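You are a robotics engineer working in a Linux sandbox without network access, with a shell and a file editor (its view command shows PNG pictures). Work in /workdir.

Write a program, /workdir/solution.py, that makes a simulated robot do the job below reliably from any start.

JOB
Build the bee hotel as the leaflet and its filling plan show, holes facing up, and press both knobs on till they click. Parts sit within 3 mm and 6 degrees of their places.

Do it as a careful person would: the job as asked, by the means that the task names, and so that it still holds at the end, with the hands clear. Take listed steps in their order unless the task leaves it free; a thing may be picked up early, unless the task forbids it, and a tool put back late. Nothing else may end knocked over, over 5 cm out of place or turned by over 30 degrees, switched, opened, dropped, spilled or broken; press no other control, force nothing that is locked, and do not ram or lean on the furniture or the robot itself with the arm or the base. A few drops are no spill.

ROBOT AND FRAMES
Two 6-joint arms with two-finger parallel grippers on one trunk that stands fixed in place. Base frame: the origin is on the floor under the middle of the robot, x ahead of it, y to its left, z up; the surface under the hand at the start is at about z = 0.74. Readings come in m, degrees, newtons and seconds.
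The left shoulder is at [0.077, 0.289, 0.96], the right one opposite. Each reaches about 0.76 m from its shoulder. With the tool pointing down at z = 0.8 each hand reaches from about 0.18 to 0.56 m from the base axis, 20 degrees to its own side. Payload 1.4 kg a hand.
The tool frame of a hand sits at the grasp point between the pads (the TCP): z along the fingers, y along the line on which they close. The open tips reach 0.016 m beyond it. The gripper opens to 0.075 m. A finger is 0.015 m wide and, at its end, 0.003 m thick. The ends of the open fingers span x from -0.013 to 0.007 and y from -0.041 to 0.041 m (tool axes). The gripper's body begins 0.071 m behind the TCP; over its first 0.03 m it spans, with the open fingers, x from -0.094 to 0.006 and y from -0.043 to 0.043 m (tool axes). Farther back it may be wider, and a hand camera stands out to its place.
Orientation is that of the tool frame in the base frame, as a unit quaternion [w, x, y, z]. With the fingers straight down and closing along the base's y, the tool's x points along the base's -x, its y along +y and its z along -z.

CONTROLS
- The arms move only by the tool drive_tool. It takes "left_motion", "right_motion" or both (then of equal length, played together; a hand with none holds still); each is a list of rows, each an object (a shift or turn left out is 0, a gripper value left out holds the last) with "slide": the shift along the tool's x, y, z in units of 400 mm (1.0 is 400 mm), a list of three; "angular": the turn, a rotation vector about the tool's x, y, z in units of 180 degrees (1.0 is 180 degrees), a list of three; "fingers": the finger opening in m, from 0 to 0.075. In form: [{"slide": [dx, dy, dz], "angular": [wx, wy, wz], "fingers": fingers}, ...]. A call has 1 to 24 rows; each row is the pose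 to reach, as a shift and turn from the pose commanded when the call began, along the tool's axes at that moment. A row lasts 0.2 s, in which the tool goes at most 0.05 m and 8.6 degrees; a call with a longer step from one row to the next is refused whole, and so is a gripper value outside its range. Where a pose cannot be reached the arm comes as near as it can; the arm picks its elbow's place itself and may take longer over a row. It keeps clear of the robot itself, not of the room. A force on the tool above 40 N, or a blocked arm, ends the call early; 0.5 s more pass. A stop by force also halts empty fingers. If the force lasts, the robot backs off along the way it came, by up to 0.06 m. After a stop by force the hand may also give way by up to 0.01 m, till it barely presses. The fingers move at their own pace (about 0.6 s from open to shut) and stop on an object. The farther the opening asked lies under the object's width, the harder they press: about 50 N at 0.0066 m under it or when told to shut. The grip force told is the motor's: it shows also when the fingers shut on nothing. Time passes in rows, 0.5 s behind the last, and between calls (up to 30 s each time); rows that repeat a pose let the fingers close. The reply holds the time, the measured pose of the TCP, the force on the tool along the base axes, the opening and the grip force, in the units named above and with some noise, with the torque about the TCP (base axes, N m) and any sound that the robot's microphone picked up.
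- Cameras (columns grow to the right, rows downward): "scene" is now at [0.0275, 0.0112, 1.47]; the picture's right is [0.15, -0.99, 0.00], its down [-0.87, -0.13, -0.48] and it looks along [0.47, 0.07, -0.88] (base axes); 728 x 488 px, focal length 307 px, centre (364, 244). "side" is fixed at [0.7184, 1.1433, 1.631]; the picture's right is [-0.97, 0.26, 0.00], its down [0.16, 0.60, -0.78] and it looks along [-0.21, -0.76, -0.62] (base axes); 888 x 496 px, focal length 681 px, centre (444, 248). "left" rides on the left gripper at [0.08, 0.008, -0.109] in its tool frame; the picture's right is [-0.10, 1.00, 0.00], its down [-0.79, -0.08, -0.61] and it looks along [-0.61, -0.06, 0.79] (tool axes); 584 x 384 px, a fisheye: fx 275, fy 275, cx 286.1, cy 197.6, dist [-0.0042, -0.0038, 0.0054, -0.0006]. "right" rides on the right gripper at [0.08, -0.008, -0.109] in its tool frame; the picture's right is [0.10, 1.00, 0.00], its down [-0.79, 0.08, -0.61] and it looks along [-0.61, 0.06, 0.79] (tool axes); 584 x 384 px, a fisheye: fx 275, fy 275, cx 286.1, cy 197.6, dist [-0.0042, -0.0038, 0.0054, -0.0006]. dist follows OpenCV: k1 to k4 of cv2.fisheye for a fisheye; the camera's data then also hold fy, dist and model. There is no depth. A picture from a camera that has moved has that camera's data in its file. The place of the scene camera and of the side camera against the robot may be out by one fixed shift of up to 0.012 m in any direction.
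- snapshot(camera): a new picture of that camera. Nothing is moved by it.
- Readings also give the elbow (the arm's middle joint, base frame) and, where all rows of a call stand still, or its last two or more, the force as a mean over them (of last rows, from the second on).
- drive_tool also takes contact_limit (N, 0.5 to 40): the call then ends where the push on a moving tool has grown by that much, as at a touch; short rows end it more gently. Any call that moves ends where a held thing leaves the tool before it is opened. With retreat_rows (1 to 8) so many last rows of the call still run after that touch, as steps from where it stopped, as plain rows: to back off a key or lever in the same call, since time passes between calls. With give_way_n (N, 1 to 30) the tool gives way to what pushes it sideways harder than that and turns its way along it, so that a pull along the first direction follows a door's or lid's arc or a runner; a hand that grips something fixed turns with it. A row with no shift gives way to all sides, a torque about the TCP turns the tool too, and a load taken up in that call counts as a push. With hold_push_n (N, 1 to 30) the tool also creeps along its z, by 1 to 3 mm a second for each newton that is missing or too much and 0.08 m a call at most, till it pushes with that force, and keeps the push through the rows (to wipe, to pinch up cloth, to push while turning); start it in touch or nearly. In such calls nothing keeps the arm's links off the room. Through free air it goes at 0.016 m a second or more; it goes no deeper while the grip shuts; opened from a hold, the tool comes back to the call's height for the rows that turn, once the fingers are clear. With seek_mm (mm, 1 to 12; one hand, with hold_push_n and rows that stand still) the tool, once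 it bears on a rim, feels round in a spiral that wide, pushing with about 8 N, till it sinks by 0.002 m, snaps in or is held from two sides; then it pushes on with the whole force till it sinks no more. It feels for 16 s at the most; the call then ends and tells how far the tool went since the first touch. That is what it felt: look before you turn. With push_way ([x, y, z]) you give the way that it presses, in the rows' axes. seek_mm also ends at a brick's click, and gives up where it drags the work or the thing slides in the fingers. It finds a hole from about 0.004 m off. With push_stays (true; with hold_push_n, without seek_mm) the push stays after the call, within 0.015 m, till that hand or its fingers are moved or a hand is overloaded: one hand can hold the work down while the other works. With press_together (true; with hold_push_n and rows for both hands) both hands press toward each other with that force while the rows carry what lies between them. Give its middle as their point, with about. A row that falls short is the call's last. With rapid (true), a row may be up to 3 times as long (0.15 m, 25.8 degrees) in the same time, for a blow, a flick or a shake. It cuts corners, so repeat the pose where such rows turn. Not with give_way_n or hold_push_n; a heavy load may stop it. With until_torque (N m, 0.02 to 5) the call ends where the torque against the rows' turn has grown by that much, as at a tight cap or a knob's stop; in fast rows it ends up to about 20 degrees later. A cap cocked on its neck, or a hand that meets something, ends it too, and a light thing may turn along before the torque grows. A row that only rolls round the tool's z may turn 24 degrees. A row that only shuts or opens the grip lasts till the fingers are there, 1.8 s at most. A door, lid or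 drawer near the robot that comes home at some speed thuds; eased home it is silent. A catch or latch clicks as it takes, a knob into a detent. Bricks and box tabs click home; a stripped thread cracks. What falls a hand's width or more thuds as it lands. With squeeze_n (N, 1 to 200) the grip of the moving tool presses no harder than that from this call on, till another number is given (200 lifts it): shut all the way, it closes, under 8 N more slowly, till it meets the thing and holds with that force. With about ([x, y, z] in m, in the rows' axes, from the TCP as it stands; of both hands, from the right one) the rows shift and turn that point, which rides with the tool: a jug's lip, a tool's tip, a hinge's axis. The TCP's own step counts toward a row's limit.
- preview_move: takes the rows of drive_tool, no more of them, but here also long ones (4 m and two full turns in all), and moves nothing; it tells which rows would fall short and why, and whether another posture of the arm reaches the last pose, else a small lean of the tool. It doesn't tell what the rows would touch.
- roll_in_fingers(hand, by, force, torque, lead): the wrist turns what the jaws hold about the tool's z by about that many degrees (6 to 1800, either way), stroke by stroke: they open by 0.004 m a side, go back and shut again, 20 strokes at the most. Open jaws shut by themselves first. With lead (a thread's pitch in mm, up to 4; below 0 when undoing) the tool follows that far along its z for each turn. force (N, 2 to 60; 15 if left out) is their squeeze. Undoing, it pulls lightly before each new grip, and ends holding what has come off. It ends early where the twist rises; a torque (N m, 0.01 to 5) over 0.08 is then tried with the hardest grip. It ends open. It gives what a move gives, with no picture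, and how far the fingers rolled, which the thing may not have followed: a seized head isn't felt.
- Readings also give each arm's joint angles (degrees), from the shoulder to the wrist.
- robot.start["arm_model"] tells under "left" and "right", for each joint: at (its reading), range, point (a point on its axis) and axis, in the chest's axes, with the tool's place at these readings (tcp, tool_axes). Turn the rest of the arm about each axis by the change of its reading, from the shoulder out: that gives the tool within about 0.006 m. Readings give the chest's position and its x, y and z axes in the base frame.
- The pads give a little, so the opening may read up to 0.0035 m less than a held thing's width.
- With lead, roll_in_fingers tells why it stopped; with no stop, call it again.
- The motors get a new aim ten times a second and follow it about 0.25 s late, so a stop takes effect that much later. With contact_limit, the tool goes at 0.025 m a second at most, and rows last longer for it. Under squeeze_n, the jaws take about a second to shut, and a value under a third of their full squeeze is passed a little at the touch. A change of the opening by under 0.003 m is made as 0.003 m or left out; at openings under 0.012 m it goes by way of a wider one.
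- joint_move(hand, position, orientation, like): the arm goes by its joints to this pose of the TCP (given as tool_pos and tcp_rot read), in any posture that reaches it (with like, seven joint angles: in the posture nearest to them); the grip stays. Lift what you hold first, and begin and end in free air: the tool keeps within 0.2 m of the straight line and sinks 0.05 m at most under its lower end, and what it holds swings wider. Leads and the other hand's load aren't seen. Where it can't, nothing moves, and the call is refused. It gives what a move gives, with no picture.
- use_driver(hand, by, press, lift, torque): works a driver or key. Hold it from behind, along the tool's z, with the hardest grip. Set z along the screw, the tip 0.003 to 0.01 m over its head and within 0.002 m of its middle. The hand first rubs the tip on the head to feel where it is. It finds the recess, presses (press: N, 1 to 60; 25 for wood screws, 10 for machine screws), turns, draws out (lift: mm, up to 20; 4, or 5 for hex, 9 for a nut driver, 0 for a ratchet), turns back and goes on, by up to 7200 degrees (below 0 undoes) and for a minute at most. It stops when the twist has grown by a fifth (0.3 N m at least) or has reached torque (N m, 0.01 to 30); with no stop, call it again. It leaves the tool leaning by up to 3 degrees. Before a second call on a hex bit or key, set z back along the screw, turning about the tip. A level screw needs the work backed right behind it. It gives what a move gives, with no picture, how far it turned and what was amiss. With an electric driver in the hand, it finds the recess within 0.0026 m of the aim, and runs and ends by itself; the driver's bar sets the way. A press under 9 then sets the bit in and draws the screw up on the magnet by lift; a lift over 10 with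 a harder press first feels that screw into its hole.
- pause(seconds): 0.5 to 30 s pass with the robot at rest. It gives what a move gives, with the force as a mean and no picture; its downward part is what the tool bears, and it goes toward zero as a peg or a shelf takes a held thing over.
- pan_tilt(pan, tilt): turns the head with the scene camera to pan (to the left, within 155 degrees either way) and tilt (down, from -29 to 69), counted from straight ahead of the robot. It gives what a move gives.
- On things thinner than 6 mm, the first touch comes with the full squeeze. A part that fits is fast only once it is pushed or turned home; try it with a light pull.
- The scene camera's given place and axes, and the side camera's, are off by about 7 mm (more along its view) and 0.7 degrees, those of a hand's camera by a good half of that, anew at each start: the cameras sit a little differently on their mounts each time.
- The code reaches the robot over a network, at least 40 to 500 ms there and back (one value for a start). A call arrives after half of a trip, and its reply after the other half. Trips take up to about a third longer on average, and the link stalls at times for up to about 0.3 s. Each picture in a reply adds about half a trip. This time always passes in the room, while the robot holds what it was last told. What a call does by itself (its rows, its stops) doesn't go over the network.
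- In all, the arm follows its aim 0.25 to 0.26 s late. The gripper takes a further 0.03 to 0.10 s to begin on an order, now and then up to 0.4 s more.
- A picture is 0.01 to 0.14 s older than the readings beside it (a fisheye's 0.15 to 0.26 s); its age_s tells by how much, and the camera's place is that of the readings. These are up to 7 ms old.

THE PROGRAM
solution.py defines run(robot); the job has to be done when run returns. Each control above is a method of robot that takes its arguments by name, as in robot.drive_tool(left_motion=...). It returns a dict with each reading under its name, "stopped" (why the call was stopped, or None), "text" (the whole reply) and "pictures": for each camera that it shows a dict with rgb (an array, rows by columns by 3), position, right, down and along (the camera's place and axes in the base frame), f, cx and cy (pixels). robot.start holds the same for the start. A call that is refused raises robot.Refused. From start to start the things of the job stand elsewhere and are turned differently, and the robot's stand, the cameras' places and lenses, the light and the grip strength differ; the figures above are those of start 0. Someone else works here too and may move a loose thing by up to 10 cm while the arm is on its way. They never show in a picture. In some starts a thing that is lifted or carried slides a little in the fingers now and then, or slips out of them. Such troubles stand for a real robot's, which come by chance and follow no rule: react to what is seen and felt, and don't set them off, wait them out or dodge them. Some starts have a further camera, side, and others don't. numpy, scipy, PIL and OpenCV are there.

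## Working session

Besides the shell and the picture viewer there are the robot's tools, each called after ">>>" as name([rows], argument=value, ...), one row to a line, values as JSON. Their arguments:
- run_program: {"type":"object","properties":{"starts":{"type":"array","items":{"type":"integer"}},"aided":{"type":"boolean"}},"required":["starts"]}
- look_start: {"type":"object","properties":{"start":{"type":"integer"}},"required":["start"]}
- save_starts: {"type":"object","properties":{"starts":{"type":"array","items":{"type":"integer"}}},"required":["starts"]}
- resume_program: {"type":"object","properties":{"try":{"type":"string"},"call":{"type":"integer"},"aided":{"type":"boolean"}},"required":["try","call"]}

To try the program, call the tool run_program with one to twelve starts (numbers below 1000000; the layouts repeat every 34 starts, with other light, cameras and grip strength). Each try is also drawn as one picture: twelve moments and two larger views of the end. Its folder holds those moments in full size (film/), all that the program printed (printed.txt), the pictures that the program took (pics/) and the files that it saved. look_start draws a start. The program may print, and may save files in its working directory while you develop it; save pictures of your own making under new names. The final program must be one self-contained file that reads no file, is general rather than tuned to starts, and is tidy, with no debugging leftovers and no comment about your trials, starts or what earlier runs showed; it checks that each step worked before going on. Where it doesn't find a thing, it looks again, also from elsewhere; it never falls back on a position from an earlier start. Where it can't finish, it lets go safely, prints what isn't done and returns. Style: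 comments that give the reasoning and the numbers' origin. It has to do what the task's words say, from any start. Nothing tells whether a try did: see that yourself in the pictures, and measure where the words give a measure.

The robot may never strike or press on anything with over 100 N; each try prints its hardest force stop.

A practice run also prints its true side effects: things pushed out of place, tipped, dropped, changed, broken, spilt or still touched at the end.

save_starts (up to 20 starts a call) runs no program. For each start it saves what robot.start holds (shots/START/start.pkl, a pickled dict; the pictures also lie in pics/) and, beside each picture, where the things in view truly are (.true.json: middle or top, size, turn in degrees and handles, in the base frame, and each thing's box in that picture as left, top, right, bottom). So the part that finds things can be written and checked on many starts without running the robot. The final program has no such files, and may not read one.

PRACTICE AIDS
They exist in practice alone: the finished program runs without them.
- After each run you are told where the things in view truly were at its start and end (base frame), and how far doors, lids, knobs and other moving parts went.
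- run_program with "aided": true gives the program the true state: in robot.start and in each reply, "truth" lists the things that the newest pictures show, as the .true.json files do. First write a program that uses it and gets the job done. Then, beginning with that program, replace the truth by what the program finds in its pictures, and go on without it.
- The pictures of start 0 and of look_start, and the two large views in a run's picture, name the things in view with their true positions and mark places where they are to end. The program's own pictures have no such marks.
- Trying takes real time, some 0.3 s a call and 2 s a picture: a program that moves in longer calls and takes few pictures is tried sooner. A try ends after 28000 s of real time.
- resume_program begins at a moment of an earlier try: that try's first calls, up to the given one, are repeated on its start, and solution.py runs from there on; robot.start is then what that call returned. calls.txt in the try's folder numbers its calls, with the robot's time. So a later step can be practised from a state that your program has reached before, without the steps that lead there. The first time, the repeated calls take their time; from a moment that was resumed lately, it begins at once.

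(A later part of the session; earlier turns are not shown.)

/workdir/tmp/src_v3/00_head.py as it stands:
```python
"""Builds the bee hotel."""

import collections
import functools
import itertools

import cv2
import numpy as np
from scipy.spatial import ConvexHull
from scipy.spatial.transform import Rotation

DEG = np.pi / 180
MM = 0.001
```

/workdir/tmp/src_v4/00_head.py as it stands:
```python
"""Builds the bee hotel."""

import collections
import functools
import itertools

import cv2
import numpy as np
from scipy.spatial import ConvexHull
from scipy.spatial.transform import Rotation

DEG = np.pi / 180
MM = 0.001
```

```bash
cd /workdir && ls -la . src dev tmp | head -120 && wc -l src/*.py && cat dev/mk.sh dev/opt.py dev/rec.py
```

```text
.:
total 148
drwxr-xr-x  9 agent agent   4096 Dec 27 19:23 .
drwxr-xr-x 22 root  root    4096 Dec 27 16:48 ..
drwxr-xr-x  2 agent agent   4096 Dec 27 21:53 dev
drwxr-xr-x  2 agent agent   4096 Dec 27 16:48 pics
drwxr-xr-x 88 agent agent   4096 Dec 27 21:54 runs
drwxr-xr-x 36 agent agent   4096 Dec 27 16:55 shots
-rw-r--r--  1 agent agent 107844 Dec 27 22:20 solution.py
drwxr-xr-x  2 agent agent   4096 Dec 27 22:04 src
drwxr-xr-x  3 agent agent   4096 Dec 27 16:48 start0
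drwxr-xr-x  6 agent agent   4096 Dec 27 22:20 tmp

dev:
total 112
drwxr-xr-x 2 agent agent 4096 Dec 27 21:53 .
drwxr-xr-x 9 agent agent 4096 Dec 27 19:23 ..
-rw-r--r-- 1 agent agent 2357 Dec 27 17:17 all0.py
-rw-r--r-- 1 agent agent 2725 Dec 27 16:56 base0.py
-rw-r--r-- 1 agent agent 1405 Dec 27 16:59 cam0.py
-rw-r--r-- 1 agent agent 2999 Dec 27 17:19 collect.py
-rw-r--r-- 1 agent agent 1285 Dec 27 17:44 collect2.py
-rw-r--r-- 1 agent agent  733 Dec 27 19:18 crop.py
-rw-r--r-- 1 agent agent  408 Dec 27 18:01 ed.py
-rw-r--r-- 1 agent agent 7794 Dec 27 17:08 fit0.py
-rw-r--r-- 1 agent agent 1026 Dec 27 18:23 fits.py
-rw-r--r-- 1 agent agent 1308 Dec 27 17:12 house0.py
-rw-r--r-- 1 agent agent 1377 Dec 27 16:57 kin0.py
-rw-r--r-- 1 agent agent 4178 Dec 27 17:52 lib.py
-rwxr-xr-x 1 agent agent  206 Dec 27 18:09 mk.sh
-rw-r--r-- 1 agent agent 1070 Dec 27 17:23 mont.py
-rw-r--r-- 1 agent agent   37 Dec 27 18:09 opt.py
-rw-r--r-- 1 agent agent 1916 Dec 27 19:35 rec.py
-rw-r--r-- 1 agent agent 1493 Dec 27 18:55 replay.py
-rw-r--r-- 1 agent agent 1487 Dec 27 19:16 show.py
-rw-r--r-- 1 agent agent  846 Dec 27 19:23 stat.py
-rw-r--r-- 1 agent agent  746 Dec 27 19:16 tr.py
-rw-r--r-- 1 agent agent 1775 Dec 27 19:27 x_body.py
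-rw-r--r-- 1 agent agent 2320 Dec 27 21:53 x_drop.py
-rw-r--r-- 1 agent agent 2904 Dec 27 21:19 x_entry.py
-rw-r--r-- 1 agent agent  836 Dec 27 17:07 zoom.py

src:
total 144
drwxr-xr-x 2 agent agent  4096 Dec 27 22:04 .
drwxr-xr-x 9 agent agent  4096 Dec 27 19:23 ..
-rw-r--r-- 1 agent agent   245 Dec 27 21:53 00_head.py
-rw-r--r-- 1 agent agent  2296 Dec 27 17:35 10_geometry.py
-rw-r--r-- 1 agent agent  3736 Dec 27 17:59 20_kin.py
-rw-r--r-- 1 agent agent  8044 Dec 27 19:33 30_shape.py
-rw-r--r-- 1 agent agent  8284 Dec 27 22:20 40_view.py
-rw-r--r-- 1 agent agent  6682 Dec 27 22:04 50_things.py
-rw-r--r-- 1 agent agent  6384 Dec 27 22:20 55_find.py
-rw-r--r-- 1 agent agent  6218 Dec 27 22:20 57_fallen.py
-rw-r--r-- 1 agent agent  4288 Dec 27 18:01 60_map.py
-rw-r--r-- 1 agent agent 13871 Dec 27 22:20 65_eyes.py
-rw-r--r-- 1 agent agent  7296 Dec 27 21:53 70_arm.py
-rw-r--r-- 1 agent agent  6446 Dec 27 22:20 80_plan.py
-rw-r--r-- 1 agent agent  8976 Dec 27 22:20 82_hand.py
-rw-r--r-- 1 agent agent 10017 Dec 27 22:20 86_insert.py
-rw-r--r-- 1 agent agent 13108 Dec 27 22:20 90_build.py

tmp:
total 109604
drwxr-xr-x 6 agent agent     4096 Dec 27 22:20 .
drwxr-xr-x 9 agent agent     4096 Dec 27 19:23 ..
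-rw-r--r-- 1 agent agent      709 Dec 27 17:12 HP.pkl
-rw-r--r-- 1 agent agent  2128059 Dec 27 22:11 a.png
-rw-r--r-- 1 agent agent      956 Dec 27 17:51 a10.py
-rw-r--r-- 1 agent agent  1148509 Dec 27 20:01 b.png
-rw-r--r-- 1 agent agent      271 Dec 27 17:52 b.py
-rw-r--r-- 1 agent agent     2073 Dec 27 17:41 batch.py
-rw-r--r-- 1 agent agent     1106 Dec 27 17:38 card.py
-rw-r--r-- 1 agent agent      904 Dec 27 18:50 cards.py
-rw-r--r-- 1 agent agent     1761 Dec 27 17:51 col.py
-rw-r--r-- 1 agent agent      855 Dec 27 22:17 cols.py
-rw-r--r-- 1 agent agent      727 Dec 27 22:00 crops.py
-rw-r--r-- 1 agent agent     1958 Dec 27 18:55 det.py
-rw-r--r-- 1 agent agent     3900 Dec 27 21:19 e.py
-rw-r--r-- 1 agent agent     3041 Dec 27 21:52 e1.py
-rw-r--r-- 1 agent agent      962 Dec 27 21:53 e2.py
-rw-r--r-- 1 agent agent     1229 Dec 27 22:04 e3.py
-rw-r--r-- 1 agent agent      513 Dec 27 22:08 e4.py
-rw-r--r-- 1 agent agent    25399 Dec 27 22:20 e5.py
-rw-r--r-- 1 agent agent     2126 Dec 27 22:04 fall.py
-rw-r--r-- 1 agent agent     1567 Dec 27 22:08 fall2.py
-rw-r--r-- 1 agent agent      610 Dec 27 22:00 fell.py
-rw-r--r-- 1 agent agent     3190 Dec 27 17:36 fing.pkl
-rw-r--r-- 1 agent agent     1813 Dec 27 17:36 fing.py
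-rw-r--r-- 1 agent agent   192137 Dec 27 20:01 held.pkl
-rw-r--r-- 1 agent agent     1585 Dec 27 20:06 held.py
-rw-r--r-- 1 agent agent     1634 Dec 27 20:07 held2.py
-rw-r--r-- 1 agent agent     1230 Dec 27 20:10 held3.py
-rw-r--r-- 1 agent agent     1089 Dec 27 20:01 held_data.py
-rw-r--r-- 1 agent agent     3030 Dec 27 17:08 hfits.pkl
-rw-r--r-- 1 agent agent      392 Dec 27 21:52 k2.py
-rw-r--r-- 1 agent agent      883 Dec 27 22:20 k3.py
-rw-r--r-- 1 agent agent     1635 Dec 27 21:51 k91.py
-rw-r--r-- 1 agent agent     2239 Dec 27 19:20 lag.py
-rw-r--r-- 1 agent agent     1704 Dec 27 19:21 lag2.py
-rw-r--r-- 1 agent agent    51387 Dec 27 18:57 layouts.pkl
-rw-r--r-- 1 agent agent  2829619 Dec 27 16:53 m0.png
-rw-r--r-- 1 agent agent  2798183 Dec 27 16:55 m1.png
-rw-r--r-- 1 agent agent  2892273 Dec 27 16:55 m2.png
-rw-r--r-- 1 agent agent  2873495 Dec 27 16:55 m3.png
-rw-r--r-- 1 agent agent   216536 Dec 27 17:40 meas.pkl
-rw-r--r-- 1 agent agent     1679 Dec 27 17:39 meas.py
-rw-r--r-- 1 agent agent  2130476 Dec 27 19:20 moves.pkl
-rw-r--r-- 1 agent agent     4099 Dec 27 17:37 obj.py
-rw-r--r-- 1 agent agent      821 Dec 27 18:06 p2.py
-rw-r--r-- 1 agent agent     1337 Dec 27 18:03 plan.py
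-rw-r--r-- 1 agent agent     1514 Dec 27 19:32 rack.py
-rw-r--r-- 1 agent agent 78684981 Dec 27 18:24 rec.pkl
-rw-r--r-- 1 agent agent     3611 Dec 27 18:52 refit.py
-rw-r--r-- 1 agent agent     1715 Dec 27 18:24 roof.py
-rw-r--r-- 1 agent agent 16031432 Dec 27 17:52 scenes.pkl
-rw-r--r-- 1 agent agent      694 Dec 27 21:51 slid.py
-rw-r--r-- 1 agent agent      878 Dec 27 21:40 slips.py
drwxr-xr-x 2 agent agent     4096 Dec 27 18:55 src_v1
    16 src/00_head.py
    75 src/10_geometry.py
    76 src/20_kin.py
   158 src/30_shape.py
   150 src/40_view.py
   115 src/50_things.py
   121 src/55_find.py
   111 src/57_fallen.py
    95 src/60_map.py
   255 src/65_eyes.py
   130 src/70_arm.py
   129 src/80_plan.py
   170 src/82_hand.py
   186 src/86_insert.py
   228 src/90_build.py
  2015 total
#!/bin/bash
# mk.sh [extra dev files]: builds solution.py with the recorder
cd /workdir; cat src/*.py "$@" dev/opt.py dev/rec.py > solution.py; python3 -c "import ast;ast.parse(open('solution.py').read())"
DBG = {}
def _setup(robot):
    pass


# ---- development only: records every call for offline replay
import pickle as _pk, traceback as _tb, time as _tm
_REC = None
def note(tag, **kw):
    if _REC is not None: _REC.log.append(dict(name='note', tag_=tag, kw=kw))
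def off(T): return (motion_of(T) / np.r_[[MM] * 3, [DEG] * 3]).round(1)
def note_fit(eyes, view, name, fit, lw):
    note('fit', name=name, match=round(float(fit.match), 2), n=fit.samples, lw=bool(np.ndim(lw)), pic=_REC.npic,
         _px=getattr(fit, 'pixels', np.zeros((0, 2))).astype(np.float32), _on=getattr(fit, 'on_edge', None), _pose=fit.pose, _cam=view.camera)
def note_state(eyes):
    w = eyes.world
    note('state', _w=dict(parent=dict(w.parent), local=dict(w.local), slot=dict(w.slot), cov=w.cov.astype(np.float32), angles=dict(w.angles), zero=dict(w.zero)),
         _known=list(eyes.known), _close=set(eyes.seen_close), _width={h: a.width for h, a in eyes.arms.items()}, _pic=_REC.npic)
class _Rec:
    def __init__(s, robot):
        s.r = robot; s.start = robot.start; s.Refused = robot.Refused; s.log = []; s.npic = 0; s.add('start', {}, robot.start); s.t0=_tm.time()
    def add(s, name, kw, rep):
        d = dict(rep); d['pictures'] = {c: {k: v for k, v in p.items() if k != 'rgb'} for c, p in rep.get('pictures', {}).items()}
        s.npic += name == 'snapshot'
        s.log.append(dict(name=name, kw=kw, rep=d, wall=_tm.time()))
    def __getattr__(s, name):
        f = getattr(s.r, name)
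        def call(**kw):
            try: rep = f(**kw)
            except s.Refused as e:
                s.log.append(dict(name=name, kw=kw, refused=str(e))); raise
            s.add(name, kw, rep); return rep
        return call
_run = run
def run(robot):
    global _REC
    _REC = rec = _Rec(robot)
    _setup(robot)
    try: _run(rec)
    except Exception:
        note('EXC', text=_tb.format_exc()); raise
    finally:
        _pk.dump(rec.log, open('log.pkl', 'wb'))
```

```bash
cd /workdir && cat src/00_head.py src/10_geometry.py src/20_kin.py src/30_shape.py
```

```text
"""Builds the bee hotel."""

import collections
import contextlib
import functools
import itertools

import cv2
import numpy as np
from scipy.spatial import ConvexHull
from scipy.spatial.transform import Rotation

DEG = np.pi / 180
MM = 0.001


# ---------------------------------------------------------------------------------------------
# Rigid motions.  A pose is a 4 x 4 matrix; a small motion is (shift, rotation vector).
# ---------------------------------------------------------------------------------------------

def unit(v):
    v = np.asarray(v, float)
    return v / (np.linalg.norm(v, axis=-1, keepdims=True) + 1e-12)


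def turn(axis, angle):
    """Rotation matrices about axis 0, 1 or 2, for one angle or an array of them."""
    c, s = np.cos(angle), np.sin(angle)
    i, j = (axis + 1) % 3, (axis + 2) % 3
    R = np.zeros(np.shape(angle) + (3, 3))
    R[..., axis, axis] = 1
    R[..., i, i], R[..., j, j], R[..., i, j], R[..., j, i] = c, c, -s, s
    return R


def pose(p=(0, 0, 0), R=np.eye(3)):
    p, R = np.asarray(p, float), np.asarray(R, float)
    T = np.zeros(np.broadcast_shapes(p.shape[:-1], R.shape[:-2]) + (4, 4))
    T[..., :3, :3], T[..., :3, 3], T[..., 3, 3] = R, p, 1
    return T


def inv(T):
    R = np.swapaxes(T[..., :3, :3], -1, -2)
    return pose(-(R @ T[..., :3, 3:])[..., 0], R)


def put(T, points):
    return np.asarray(points) @ np.swapaxes(T[..., :3, :3], -1, -2) + (
        T[..., None, :3, 3] if T.ndim > 2 else T[:3, 3])


def motion(d):
    return pose(d[..., :3], Rotation.from_rotvec(d[..., 3:]).as_matrix())


def motion_of(T):
    return np.r_[T[:3, 3], Rotation.from_matrix(T[:3, :3]).as_rotvec()]


def blend(A, B, t):
    """The pose a fraction t of the straight way from A to B."""
    w = Rotation.from_matrix(B[:3, :3] @ A[:3, :3].T).as_rotvec()
    return pose(A[:3, 3] + t * (B[:3, 3] - A[:3, 3]), Rotation.from_rotvec(t * w).as_matrix() @ A[:3, :3])


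def adjoint(T):
    """Carries a small motion along T's own axes over into the outer frame."""
    A = np.zeros((6, 6))
    A[:3, :3] = A[3:, 3:] = T[:3, :3]
    A[:3, 3:] = np.cross(T[:3, 3], T[:3, :3].T).T
    return A


def spread(shifts, turns):
    """The covariance for these deviations, in millimetres and degrees."""
    return np.diag(np.r_[np.broadcast_to(shifts, 3) * MM, np.broadcast_to(turns, 3) * DEG] ** 2)


def yaw_of(T):
    return np.arctan2(T[1, 0], T[0, 0])


def wrap(angle, period=2 * np.pi):
    return (angle + period / 2) % period - period / 2


def shifted(T, v):
    return pose(v) @ T


# ---------------------------------------------------------------------------------------------
# Kinematics.  Lengths and ranges are those of robot.start["arm_model"], turned to the posture
# "upper arm up, forearm ahead, fingers down", from which the six angles q are counted here:
# base yaw, three parallel pitches, a sideways swing of the wrist and the hand's roll.
# ---------------------------------------------------------------------------------------------

SIDE = {"left": 1, "right": -1}
DOWN = np.diag([-1.0, 1.0, -1.0])               # the tool's axes with the fingers straight down
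SHOULDER_OUT, UPPER_ARM, WRIST_DROP = 0.02, 0.264, 0.074
FOREARM = np.array([0.245, 0.0, 0.06])
WRIST_TO_TCP = np.array([-0.044, 0.0, -0.1663])
# The elbow is straight at -76 degrees; it is kept 12 degrees short of that.  The other ranges
# keep 4 degrees in hand for the lead that friction asks for.
Q_LOW = np.array([-140, -60, -64, -170, -80, -114]) * DEG
Q_HIGH = np.array([140, 110, 75, -5, 80, 114]) * DEG


def arm_base(hand):
    return np.array([0.06, 0.3 * SIDE[hand], 0.96])


def forward(hand, q):
    pitch = np.cumsum(q[..., 1:4], axis=-1)
    reach = (turn(1, pitch[..., 0])[..., 2] * UPPER_ARM + turn(1, pitch[..., 1]) @ FOREARM
             - turn(1, pitch[..., 2])[..., 2] * WRIST_DROP + [SHOULDER_OUT, 0, 0])
    yaw = turn(2, q[..., 0])
    R = yaw @ turn(1, pitch[..., 2]) @ turn(0, q[..., 4]) @ turn(2, q[..., 5])
    return pose(arm_base(hand) + (yaw @ reach[..., None])[..., 0] + R @ WRIST_TO_TCP, R @ DOWN)


def inverse(hand, T, least_bend=0.0):
    """Angles (elbow up) for tool poses T.  A pose too far off is drawn in, at the same height."""
    R = T[..., :3, :3] @ DOWN
    wrist = T[..., :3, 3] - R @ WRIST_TO_TCP - arm_base(hand)
    yaw = np.arctan2(wrist[..., 1], wrist[..., 0])
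    M = turn(2, -yaw) @ R
    pitch = np.arctan2(M[..., 0, 2], M[..., 2, 2])
    out = np.hypot(wrist[..., 0], wrist[..., 1]) - SHOULDER_OUT + WRIST_DROP * np.sin(pitch)
    up = wrist[..., 2] + WRIST_DROP * np.cos(pitch)
    fore = np.linalg.norm(FOREARM)
    longest = UPPER_ARM ** 2 + fore ** 2 + 2 * UPPER_ARM * fore * np.cos(least_bend)
    out = np.minimum(out, np.sqrt(np.maximum(longest - up ** 2, 0)))
    bend = np.arccos(np.clip((out ** 2 + up ** 2 - UPPER_ARM ** 2 - fore ** 2) / (2 * UPPER_ARM * fore), -1, 1))
    shoulder = np.arctan2(out, up) - np.arctan2(fore * np.sin(bend), UPPER_ARM + fore * np.cos(bend))
    elbow = bend - np.arctan2(FOREARM[0], FOREARM[2])
    return np.stack([yaw, shoulder, elbow, pitch - shoulder - elbow,
                     -np.arcsin(np.clip(M[..., 1, 2], -1, 1)), np.arctan2(M[..., 1, 0], M[..., 1, 1])], -1)


def nearest_angles(hand, T):
    """Angles for T where it can be reached; else the hand comes in, or swings forward, as it must."""
    return np.clip(inverse(hand, T, 14 * DEG), Q_LOW, Q_HIGH)


def slack(q):
    """How far the angles are from the nearest end of their ranges; below 0 is out of reach."""
    return np.minimum(q - Q_LOW, Q_HIGH - q).min(-1)


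def tool_turned(yaw, pitch):
    """Fingers down, turned by yaw, then swung forward (away from the hand's camera) by pitch."""
    return turn(2, yaw) @ turn(1, -np.asarray(pitch)) @ DOWN


def joint_motions(hand, q):
    """The small motion of the hand, in the base frame, for a turn of each joint (as columns)."""
    steps = forward(hand, q + 1e-6 * np.eye(6)) @ inv(forward(hand, q))
    return np.vstack([steps[:, :3, 3].T, steps[:, 2, 1], steps[:, 0, 2], steps[:, 1, 0]]) / 1e-6


def levers(hand, q, point):
    """How a point that rides with the hand shifts for a turn of each joint (as columns)."""
    motions = joint_motions(hand, q)
    return motions[:3] + np.cross(motions[3:].T, point).T


# ---------------------------------------------------------------------------------------------
# Shapes.  One description serves to find a thing by its edges, to tell what it hides, and to
# keep the hands off it.  Shapes are written in millimetres and kept in metres.
# ---------------------------------------------------------------------------------------------

UP = np.array([0.0, 0.0, 1.0])
EDGE_STEP = 4 * MM                              # five to eight pixels in a hand's picture


class Solid:
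    """A convex body.  Where two solids of the same stuff meet flush, no edge shows."""

    def __init__(self, corners, stuff, sharp=True):
        self.corners, self.stuff = np.asarray(corners, float) * MM, stuff
        hull = ConvexHull(self.corners)
        self.planes = np.unique(hull.equations.round(7), axis=0)
        self.low, self.high = self.corners.min(0), self.corners.max(0)
        self.edges = []
        for i in range(len(hull.simplices) if sharp else 0):
            for k, j in enumerate(hull.neighbors[i]):
                normals = hull.equations[[i, j], :3]
                if i < j and normals[0] @ normals[1] < 0.99:
                    self.edges.append(line(*self.corners[np.delete(hull.simplices[i], k)] / MM, *normals))

    def gaps(self, points):
        """Distances to the body: true over its faces and top edges, a little short elsewhere."""
        sides = self.planes[abs(self.planes[:, 2]) < 0.99]
        beside = (points @ sides[:, :3].T + sides[:, 3]).max(1)
        above = np.maximum(points[:, 2] - self.high[2], self.low[2] - points[:, 2])
        return np.where((beside > 0) & (above > 0), np.hypot(beside, above), np.maximum(beside, above))


def prism(outline, z0, z1, stuff, sharp=True):
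    return Solid([(x, y, z) for x, y in outline for z in (z0, z1)], stuff, sharp)


def box(x0, x1, y0, y1, z0, z1, stuff, sharp=True):
    return prism([(x0, y0), (x1, y0), (x1, y1), (x0, y1)], z0, z1, stuff, sharp)


def around(count):
    angle = np.arange(count) * 2 * np.pi / count
    return np.c_[np.cos(angle), np.sin(angle), 0 * angle]


def cylinder(radius, z0, z1, stuff, at=(0, 0)):
    return prism(around(12)[:, :2] * radius + at, z0, z1, stuff, sharp=False)


def line(a, b, normal=UP, other=None):
    """Samples of an edge: (point, direction, the normals of the two faces that meet there)."""
    a, b = np.asarray(a, float) * MM, np.asarray(b, float) * MM
    count = max(1, round(np.linalg.norm(b - a) / EDGE_STEP + 0.01))
    points = a + (b - a) * ((np.arange(count) + 0.5) / count)[:, None]
    return np.stack(np.broadcast_arrays(points, unit(b - a), normal, normal if other is None else other), 1)


def ring(radius, z, at=(0, 0), face=1, rim=False):
    """Samples of a level circle on a top (face 1), a side (0) or a bottom (-1), or on its rim."""
    out = around(max(8, 4 * round(radius / 2.3)))
    normal = UP * face if face else out
    return np.stack(np.broadcast_arrays((out * radius + [*at, z]) * MM, np.cross(UP, out),
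                                        normal, out if rim else normal), 1)


def stack_planes(groups):
    most = max(len(planes) for planes in groups)
    return np.array([np.pad(planes, ((0, most - len(planes)), (0, 0)), "edge") for planes in groups])


def distances(planes, points):
    """How far each point lies outside each solid, by its farthest plane; below 0 is inside."""
    flat = points @ planes[..., :3].reshape(-1, 3).T + planes[..., 3].ravel()
    return flat.reshape(points.shape[:-1] + planes.shape[:2]).max(-1)


def hidden(planes, eye, points, margin):
    """Which points are hidden from the eye by the solids, grown by the margin."""
    start = planes[..., :3] @ eye + planes[..., 3] - margin
    rate = ((points - eye) @ planes[..., :3].reshape(-1, 3).T).reshape((len(points),) + start.shape)
    crossing = -start / np.where(rate == 0, 1e-12, rate)
    enter, leave = np.where(rate < 0, crossing, 0).max(2), np.where(rate < 0, 1, crossing).min(2)
    return (np.maximum(enter, 0) < np.minimum(leave, 1)).any(1)


def clearance(bodies, points, radii=0.0):
    """The least gap (up to 30 mm) between the bodies and each set of balls along the last axis."""
    gaps, reach = np.full(points.shape[:-1], 30 * MM) + radii, np.max(radii) + 30 * MM
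    for shape, T in bodies:
        corners = put(T, shape.corners)
        near = ((points > corners.min(0) - reach) & (points < corners.max(0) + reach)).all(-1)
        if near.any():
            local = put(inv(T), points[near])
            gaps[near] = np.min([gaps[near]] + [solid.gaps(local) for solid in shape.bulk], 0)
    return (gaps - radii).min(-1)


class Shape:
    """Solids, marks drawn on them, turned parts given as (centre, profile of radius and z), and
    sheer solids, which hide nothing but must not be hit."""

    def __init__(self, solids, marks=(), turned=(), sheer=()):
        self.solids, self.turned = solids, turned
        self.planes = stack_planes([solid.planes for solid in solids])
        self.bulk = [*solids, *sheer]
        self.corners = np.vstack([solid.corners for solid in self.bulk])
        stuffs = np.array([solid.stuff for solid in solids] + [""])
        edges = list(marks)
        for solid in solids:
            for samples in solid.edges:
                # What fills the three other quarters round an edge tells whether it shows.
                point, _, a, b = np.swapaxes(samples, 0, 1)
                inside = distances(self.planes, point + 0.4 * MM * np.array([a - b, b - a, a + b])) < 0
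                one, two, across = stuffs[np.where(inside.any(2), inside.argmax(2), -1)]
                free = (across == "") & (one != solid.stuff) & (two != solid.stuff)
                joint = (across != "") & (across != solid.stuff) & ((one == "") | (two == ""))
                edges.append(samples[free | joint])
        self.edges = np.concatenate(edges) if edges else np.zeros((0, 4, 3))

    def outline(self, eye):
        """Points and directions of the edges and contours that show from the eye."""
        point, along, a, b = np.swapaxes(self.edges, 0, 1)
        facing = np.maximum((a * unit(eye - point)).sum(1), (b * unit(eye - point)).sum(1))
        faces = facing > 0.27 * (a == b).all(1)         # marks on a face seen at under 16 degrees run together
        points, directions = [point[faces]], [along[faces]]
        for at, profile in self.turned:
            at, profile = np.asarray(at) * MM, np.asarray(profile) * MM
            radius, z = ((profile[1:] + profile[:-1]) / 2).T
            narrowing = -np.divide(*np.diff(profile, axis=0).T)
            dx, dy = eye[:2] - at
            graze = (radius + narrowing * (z - eye[2])) / np.hypot(dx, dy)
            for side in (1, -1):
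                angle = np.arctan2(dy, dx) + side * np.arccos(np.clip(graze, -1, 1))
                out = np.c_[np.cos(angle), np.sin(angle)]
                contour = np.c_[at + out * radius[:, None], z]
                points.append(contour[abs(graze) < 1])
                directions.append(unit(np.cross(np.c_[out, narrowing], contour - eye))[abs(graze) < 1])
        points, directions = np.vstack(points), np.vstack(directions)
        shows = np.linalg.norm(np.cross(directions, unit(points - eye)), axis=1) > 0.2
        shows &= ~hidden(self.planes, eye, points, -0.3 * MM)
        return points[shows], directions[shows]


class Group:
    """Shapes at given poses, seen as one: a holder hardly shows under the parts that it holds."""

    def __init__(self, members):
        self.members = members
        self.planes = stack_planes([planes @ inv(T) for shape, T in members for planes in shape.planes])

    def outline(self, eye):
        outlines = [(shape.outline(put(inv(T), eye)), T) for shape, T in self.members]
        points = np.vstack([put(T, points) for (points, _), T in outlines])
        directions = np.vstack([directions @ T[:3, :3].T for (_, directions), T in outlines])
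        shows = ~hidden(self.planes, eye, points, -0.3 * MM)
        return points[shows], directions[shows]
```

```bash
cd /workdir && cat src/40_view.py src/50_things.py
```

```text
# ---------------------------------------------------------------------------------------------
# Pictures, and the fitting of a shape's edges to them.  Poses are in the camera's frame here
# (x to the picture's right, y down it, z ahead); their doubts are along the shape's own axes.
# ---------------------------------------------------------------------------------------------

def camera_pose(picture):
    u, _, v = np.linalg.svd(np.array([picture["right"], picture["down"], picture["along"]], float).T)
    return pose(picture["position"], u @ v)


class View:
    def __init__(self, picture, camera=None):
        self.camera = camera
        self.focal = np.float32([picture["f"], picture.get("fy", picture["f"])])
        self.centre = np.float32([picture["cx"], picture["cy"]])
        self.fisheye = np.float32([1, *picture["dist"]])[::-1] if picture.get("model") == "fisheye" else None
        self.image = cv2.GaussianBlur(np.asarray(picture["rgb"], np.float32), (0, 0), 0.7)
        self.usable = np.zeros(self.image.shape[:2], bool)
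        self.usable[4:-4, 4:-4] = True
        if self.fisheye is not None:            # its picture ends in black 290 pixels from the centre
            rows, columns = np.indices(self.usable.shape)
            self.usable &= np.hypot(columns - self.centre[0], rows - self.centre[1]) < 280
        self.fields = {}

    def project(self, points):
        if self.fisheye is None:
            return points[..., :2] / np.maximum(points[..., 2:], 1e-6) * self.focal + self.centre
        off = np.hypot(points[..., 0], points[..., 1]) + 1e-12
        angle = np.arctan2(off, points[..., 2])
        angle = angle * np.polyval(self.fisheye, np.minimum(angle * angle, 2))
        return points[..., :2] * (angle / off)[..., None] * self.focal + self.centre

    def index(self, pixels):
        rows, columns = self.usable.shape
        return (np.clip(pixels[..., 1] + 0.5, 0, rows - 1).astype(int),
                np.clip(pixels[..., 0] + 0.5, 0, columns - 1).astype(int))

    def linearised(self, T, points, directions):
        """Pixels of edge points, the edges' normals, and how the pixels follow a small motion."""
        pixels = self.project(put(T, points))
        rate = np.stack([self.project(put(T, points + step)) - pixels for step in 1e-5 * np.eye(3)], -1) / 1e-5
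        along = unit((rate @ directions[..., None])[..., 0])
        return pixels, along @ [[0, 1], [-1, 0]], np.concatenate([rate, np.cross(points[:, None], rate)], 2)

    def nearest_edges(self, pixels, normals, scatter):
        """Across each sample: how far off the likeliest edge lies, and its contrast."""
        across = np.arange(-2 * scatter - 3, 2 * scatter + 3.1, 0.5)
        along = normals @ [[0, 1], [-1, 0]]
        strip = (pixels[:, None, None] + normals[:, None, None] * across[:, None]
                 + along[:, None, None] * np.arange(-2, 3)[:, None, None]).astype(np.float32)
        colours = cv2.remap(self.image, strip.reshape(len(pixels), -1, 2), None, cv2.INTER_LINEAR)
        colours = colours.reshape(strip.shape[:3] + (3,)).mean(1)
        contrast = np.linalg.norm(colours[:, 2:] - colours[:, :-2], axis=2)
        before, here, after, across = contrast[:, :-2], contrast[:, 1:-1], contrast[:, 2:], across[2:-2]
        appeal = ((here > before) & (here >= after)) * here / (here + 12) * np.exp(-(across / scatter) ** 2 / 4.5)
        best = np.arange(len(pixels)), appeal.argmax(1)
        bend = np.minimum(before - 2 * here + after, -1e-6)[best]
        offset = across[best[1]] + np.clip(0.25 * (before - after)[best] / bend, -0.25, 0.25)
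        return offset, here[best] * (appeal[best] > 0)

    def edge_field(self, blur):
        """For eight directions, how much more edge there is near each pixel than around it."""
        if not self.fields:
            image = cv2.GaussianBlur(self.image, (0, 0), 0.8)
            gx, gy = cv2.Sobel(image, cv2.CV_32F, 1, 0) / 8, cv2.Sobel(image, cv2.CV_32F, 0, 1) / 8
            xx, xy, yy = (gx * gx).sum(2), (gx * gy).sum(2), (gy * gy).sum(2)
            strength, angle = np.sqrt(xx + yy), np.arctan2(2 * xy, xx - yy) / 2
            self.fields[0] = [strength / (strength + 5) * np.cos(angle - np.float32(k * np.pi / 8)) ** 8
                              for k in range(8)]
        if blur not in self.fields:
            self.fields[blur] = self.usable * np.array([
                cv2.GaussianBlur(field, (0, 0), blur) - cv2.blur(field, (6 * blur + 13,) * 2)
                for field in self.fields[0]])
        return self.fields[blur]

    def shows(self, T, points, screens):
        """Which points of a thing at T lie in the picture and behind none of the screens."""
        shows = self.usable[self.index(self.project(put(T, points)))]
        for screen, place, margin in screens:
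            back = inv(place)
            shows[shows] = ~hidden(screen.planes, back[:3, 3], put(back @ T, points[shows]), margin)
        return shows

    def showing(self, shape, T, screens):
        points, directions = shape.outline(inv(T)[:3, 3])
        shows = self.shows(T, points, screens)
        return points[shows], directions[shows]


FEWEST_SAMPLES = 12


def search(view, shape, T, doubt, screens):
    """The pose near T (doubt is its covariance) at which the outline lies best on edges."""
    points, directions = view.showing(shape, T, screens)
    if len(points) < FEWEST_SAMPLES:
        return T
    every = 1 + len(points) // 250
    points = points[::every]
    _, normals, rate = view.linearised(T, points, directions[::every])
    way = np.round(np.arctan2(normals[:, 1], normals[:, 0]) / (np.pi / 8)).astype(int) % 8
    root = np.linalg.cholesky(doubt)
    sway = (rate @ root).reshape(-1, 6)
    size, axes = np.linalg.eigh(sway.T @ sway / len(points))
    size, root = np.sqrt(np.maximum(size, 1e-9)), root @ axes      # pixels for each deviation
    if size.max() < 1.5:
        return T
    random = np.random.default_rng(0)
    tries = random.normal(size=(3000, 6)) * np.where(size > 3, 1.2, 0.3)
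    for blur in (5, 3, 2, 1)[0 if size.max() > 8 else 1:]:
        rows, columns = view.index(view.project(put(T @ motion(tries @ root.T), points).astype(np.float32)))
        score = view.edge_field(blur)[way, rows, columns].mean(1) * (1 - 0.01 * (tries ** 2).sum(1))
        best = tries[np.argsort(-score)[:25]]
        steps = random.normal(size=(1000, 6)) * np.minimum(0.6, 0.45 * blur / size)
        tries = np.vstack([best, np.repeat(best, 40, 0) + steps])
    return T @ motion(root @ best[0])


class Fit:
    """A shape's pose in a picture, by robust least squares on its edges and on what was expected.

    weight and pull are the normal equations of the edges alone, about the pose found; match is
    the share of the outline that lies on an edge.
    """

    def __init__(self, view, shape, expected, doubt, screens=()):
        self.pose = search(view, shape, expected, doubt, screens)
        self.weight, self.pull, self.match, self.samples = np.zeros((6, 6)), np.zeros(6), 0.0, 0
        trust = np.linalg.inv(doubt)
        for scatter in (3, 2, 1.5, 1, 1):
            points, directions = view.showing(shape, self.pose, screens)
            self.samples = len(points)
            if self.samples < FEWEST_SAMPLES:
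                self.match = 0.0
                return
            self.pixels, normals, rate = view.linearised(self.pose, points, directions)
            rate = (normals[:, None] @ rate)[:, 0]
            offset, contrast = view.nearest_edges(self.pixels, normals, scatter)
            back, step = motion_of(inv(self.pose) @ expected), np.zeros(6)
            for _ in range(4):
                # Faint edges (the grain is worth about 3 levels) and far ones count for little.
                share = contrast ** 2 / (contrast ** 2 + 36) / (1 + (2 * (offset - rate @ step) / scatter) ** 2) ** 2
                self.weight = rate.T @ (rate * share[:, None])
                step = np.linalg.solve(self.weight + trust, rate.T @ (share * offset) + trust @ back)
            self.pose, offset = self.pose @ motion(step), offset - rate @ step
            self.pull = rate.T @ (share * offset)
            self.on_edge = (abs(offset) < 1) & (contrast > 4)
            self.match = self.on_edge.mean()


# ---------------------------------------------------------------------------------------------
# The kit, measured from pictures of it.  Each thing's origin is in the middle of its underside.
# The house's x points to its roof; a board's or the guard's x runs along it.
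# ---------------------------------------------------------------------------------------------

TABLE = 0.74
FLOOR, RIM, POST_TOP, KNOB_SEAT, PEG_TOP = np.array([8, 68, 105, 117.7, 128.7]) * MM      # above the table
CELL_PITCH, PEG_OUT = 58 * MM, 106 * MM


def kind_of(name):
    return name.split()[0]


def house_shape():
    solids = [box(-95, 95, -95, 95, 0, 8, "wood"), box(-95, -81, -95, 95, 0, 68, "wood"),
              box(81, 95, -95, 95, 0, 68, "wood"), prism([(95, -97), (154, 0), (95, 97)], 0, 64.3, "gable")]
    dome = np.linspace(0.1, 1.5, 8)
    peg = [(4, z) for z in np.linspace(105, 126, 6)] + list(zip(2 + 2 * np.cos(dome), 126.7 + 2 * np.sin(dome)))
    for s in (1, -1):
        # A side wall is its outer skin and the three lands between the grooves.
        solids += [box(-95, 95, s * 86.7, s * 95, 0, 68, "wood"), box(-11, 11, s * 95, s * 117, 0, 104.5, "wood")]
        solids += [box(a, b, s * 81, s * 95, 0, 68, "wood") for a, b in ((-95, -35.8), (-22.2, 22.2), (35.8, 95))]
        solids += [prism([(153.8, s * -0.4), (86.9, s * 109.3), (94.2, s * 113.8), (163.7, s * -0.4)], 0, 79.5, "roof"),
                   cylinder(4, 104.5, 128.7, "peg", (0, s * 106))]
    slot = [(107, -2.8, 64.3), (137, -2.8, 64.3), (137, 2.8, 64.3), (107, 2.8, 64.3)]
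    return Shape(solids, [line(slot[i - 1], slot[i]) for i in range(4)], [((0, s * 106), peg) for s in (1, -1)])


def board_shape(half, back, notched, stuff):
    """A divider: its unbroken back lies at the height back, its notches open at the height notched."""
    return Shape([box(-half, half, -6, 6, back, 30, stuff)]
                 + [box(a, b, -6, 6, 30, notched, stuff) for a, b in ((-half, -36.2), (-21.8, 21.8), (36.2, half))])


RACK_SLOTS = {"long 1": -64.5, "long 2": -21.5, "short 1": 21.5, "short 2": 64.5}
IN_RACK = {name: pose([0, y * MM, 6 * MM]) for name, y in RACK_SLOTS.items()}


def rack_shape():
    ends = np.r_[-85, (np.array([*RACK_SLOTS.values()])[:, None] + [-7.3, 7.3]).ravel(), 85]
    return Shape([box(-60, 60, -85, 85, 0, 6, "rack")]
                 + [box(s * 42, s * 58, a, b, 6, 23, "rack") for s in (1, -1) for a, b in ends.reshape(-1, 2)])


def square_filling(holes):
    return Shape([box(-22, 22, -22, 22, 0.5, 85, "filling")], [ring(r, 85, at) for r, at in holes])


def round_filling(radius, marks):
    return Shape([cylinder(21, 0, 85, "filling")], marks, [((0, 0), [(radius, z) for z in np.linspace(0, 85, 20)])])


def knob_shape():
    dome = np.linspace(0, np.pi / 2, 24)
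    profile = [(12.1, z) for z in np.linspace(0, 11, 5)] + list(zip(1.6 + 10.6 * np.cos(dome), 13 + 10 * np.sin(dome)))
    # The rim counts twice, since the dome is lost in the fingers' shade.
    return Shape([cylinder(10, 0, 18, "knob")], [ring(12, 0, face=-1, rim=True)] * 2, [((0, 0), profile)],
                 sheer=[cylinder(12, 0, 22.5, "knob")])


def guard_shape():
    return Shape([box(-118, 118, -11, 11, 1.5, 12.7, "guard"), box(-34, 34, -7.1, 7.1, 12.7, 28, "guard")],
                 [ring(4.5, 12.7, (s * 106, 0)) for s in (1, -1) for _ in range(3)],
                 sheer=[box(-89, 89, -89, 89, 0, 2, "mesh", sharp=False)])


def card_shape(half):
    """A sheet 297 mm high that leans back by 30 degrees on its stand."""
    face, corners = (-0.87, 0, 0.5), [(0, -half, 0), (0, half, 0), (148, half, 257), (148, -half, 257)]
    return Shape([Solid(corners + [(150, -half, 0), (150, half, 0)], "card", sharp=False)],
                 [line(corners[i - 1], corners[i], face)[::3] for i in range(4)])


SHAPES = {
    "house": house_shape(), "rack": rack_shape(), "guard": guard_shape(), "knob": knob_shape(),
    "long": board_shape(86, 0, 60, "pale"), "short": board_shape(80, 60, 0, "dark"),
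    "block": square_filling([(3.5 if i * j else 2.5, (13 * i, 13 * j)) for i in (-1, 0, 1) for j in (-1, 0, 1)]),
    "clay": square_filling([(4.5, (9.6 * i, 9.6 * j)) for i in (-1, 1) for j in (-1, 1)]),
    "log": round_filling(22.2, [ring(22.2, 0, face=-1, rim=True), ring(19.7, 85), ring(3.5, 85)]),
    "reeds": round_filling(21.6, [ring(21.1, 0, face=-1, rim=True), ring(20, 85, rim=True), ring(2.4, 85)]
                           + [ring(21.7, z, face=0) for z in (18, 23, 62, 67)]),
    "leaflet": card_shape(210), "plan": card_shape(110),
    "robot": Shape([box(-70, 156, -425, 425, 810, 865, "deck", sharp=False)],
                   sheer=[box(0, 1000, -900, 900, 700, 740, "table", sharp=False)]),
}
# The room that the arms keep free round the deck and round their own feet, by preview_move, and
# 3 mm more, since the commands run that far ahead of the hand.
KEPT_CLEAR = Shape([box(-70, 164, -425, 425, 810, 865, "deck", sharp=False)]
                   + [cylinder(76, 865, 1100, "foot", (60, 300 * s)) for s in (1, -1)])

# The hands' cameras on their mounts, as the task gives them; the true mounts are measured.
MOUNT = {hand: camera_pose({"position": [0.08, 0.008 * s, -0.11], "right": [-0.097 * s, 0.995, 0],
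                            "down": [-0.787, -0.077 * s, -0.612], "along": [-0.609, -0.06 * s, 0.791]})
         for hand, s in SIDE.items()}


@functools.lru_cache(None)
def gripper_shape(opening):
    """In the tool's frame: the gripper, and the outlines that its camera sees of the fingers."""
    solids, marks = [box(-100, 8, -48, 48, -130, -67, "hand", sharp=False)], []
    for s in (1, -1):
        def finger(*points):                    # given as x, the distance out from the pad, and z
            return [(x, s * (opening / 2 / MM + out), z) for x, out, z in points]
        solids += [Solid(finger((7, 0, 16), (7, 2.3, 16), (-3, 0, 16), (-3, 2.3, 16), (7, 0, -14), (7, 7.6, -14),
                                (-29, 0, -14), (-29, 7.6, -14)), "hand", sharp=False),
                   Solid(finger((7, 0, -14), (7, 7.6, -14), (-29, 0, -14), (-29, 7.6, -14), (7, 4, -62), (7, 28, -62),
                                (-72, 4, -62), (-72, 22, -62)), "hand", sharp=False)]
        for outline in (finger((7, 2.35, 15), (7, 5.1, 0), (7, 7.6, -14), (7.1, 14.2, -30), (7.1, 20.5, -45)),
                        finger((-4.9, 0, 12), (-18.9, 0.2, -2.5), (-46, 2.1, -32.5)),
                        finger((5.2, 0.6, 16), (5.2, 1, 16), (5.2, 1.3, 16), (5.2, 1.6, 16))):
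            marks += [line(a, b, (1, 0, -1)) for a, b in zip(outline, outline[1:])]
    return Shape(solids), Shape([box(0, 1, 0, 1, -999, -998, "hand", sharp=False)], marks)
```

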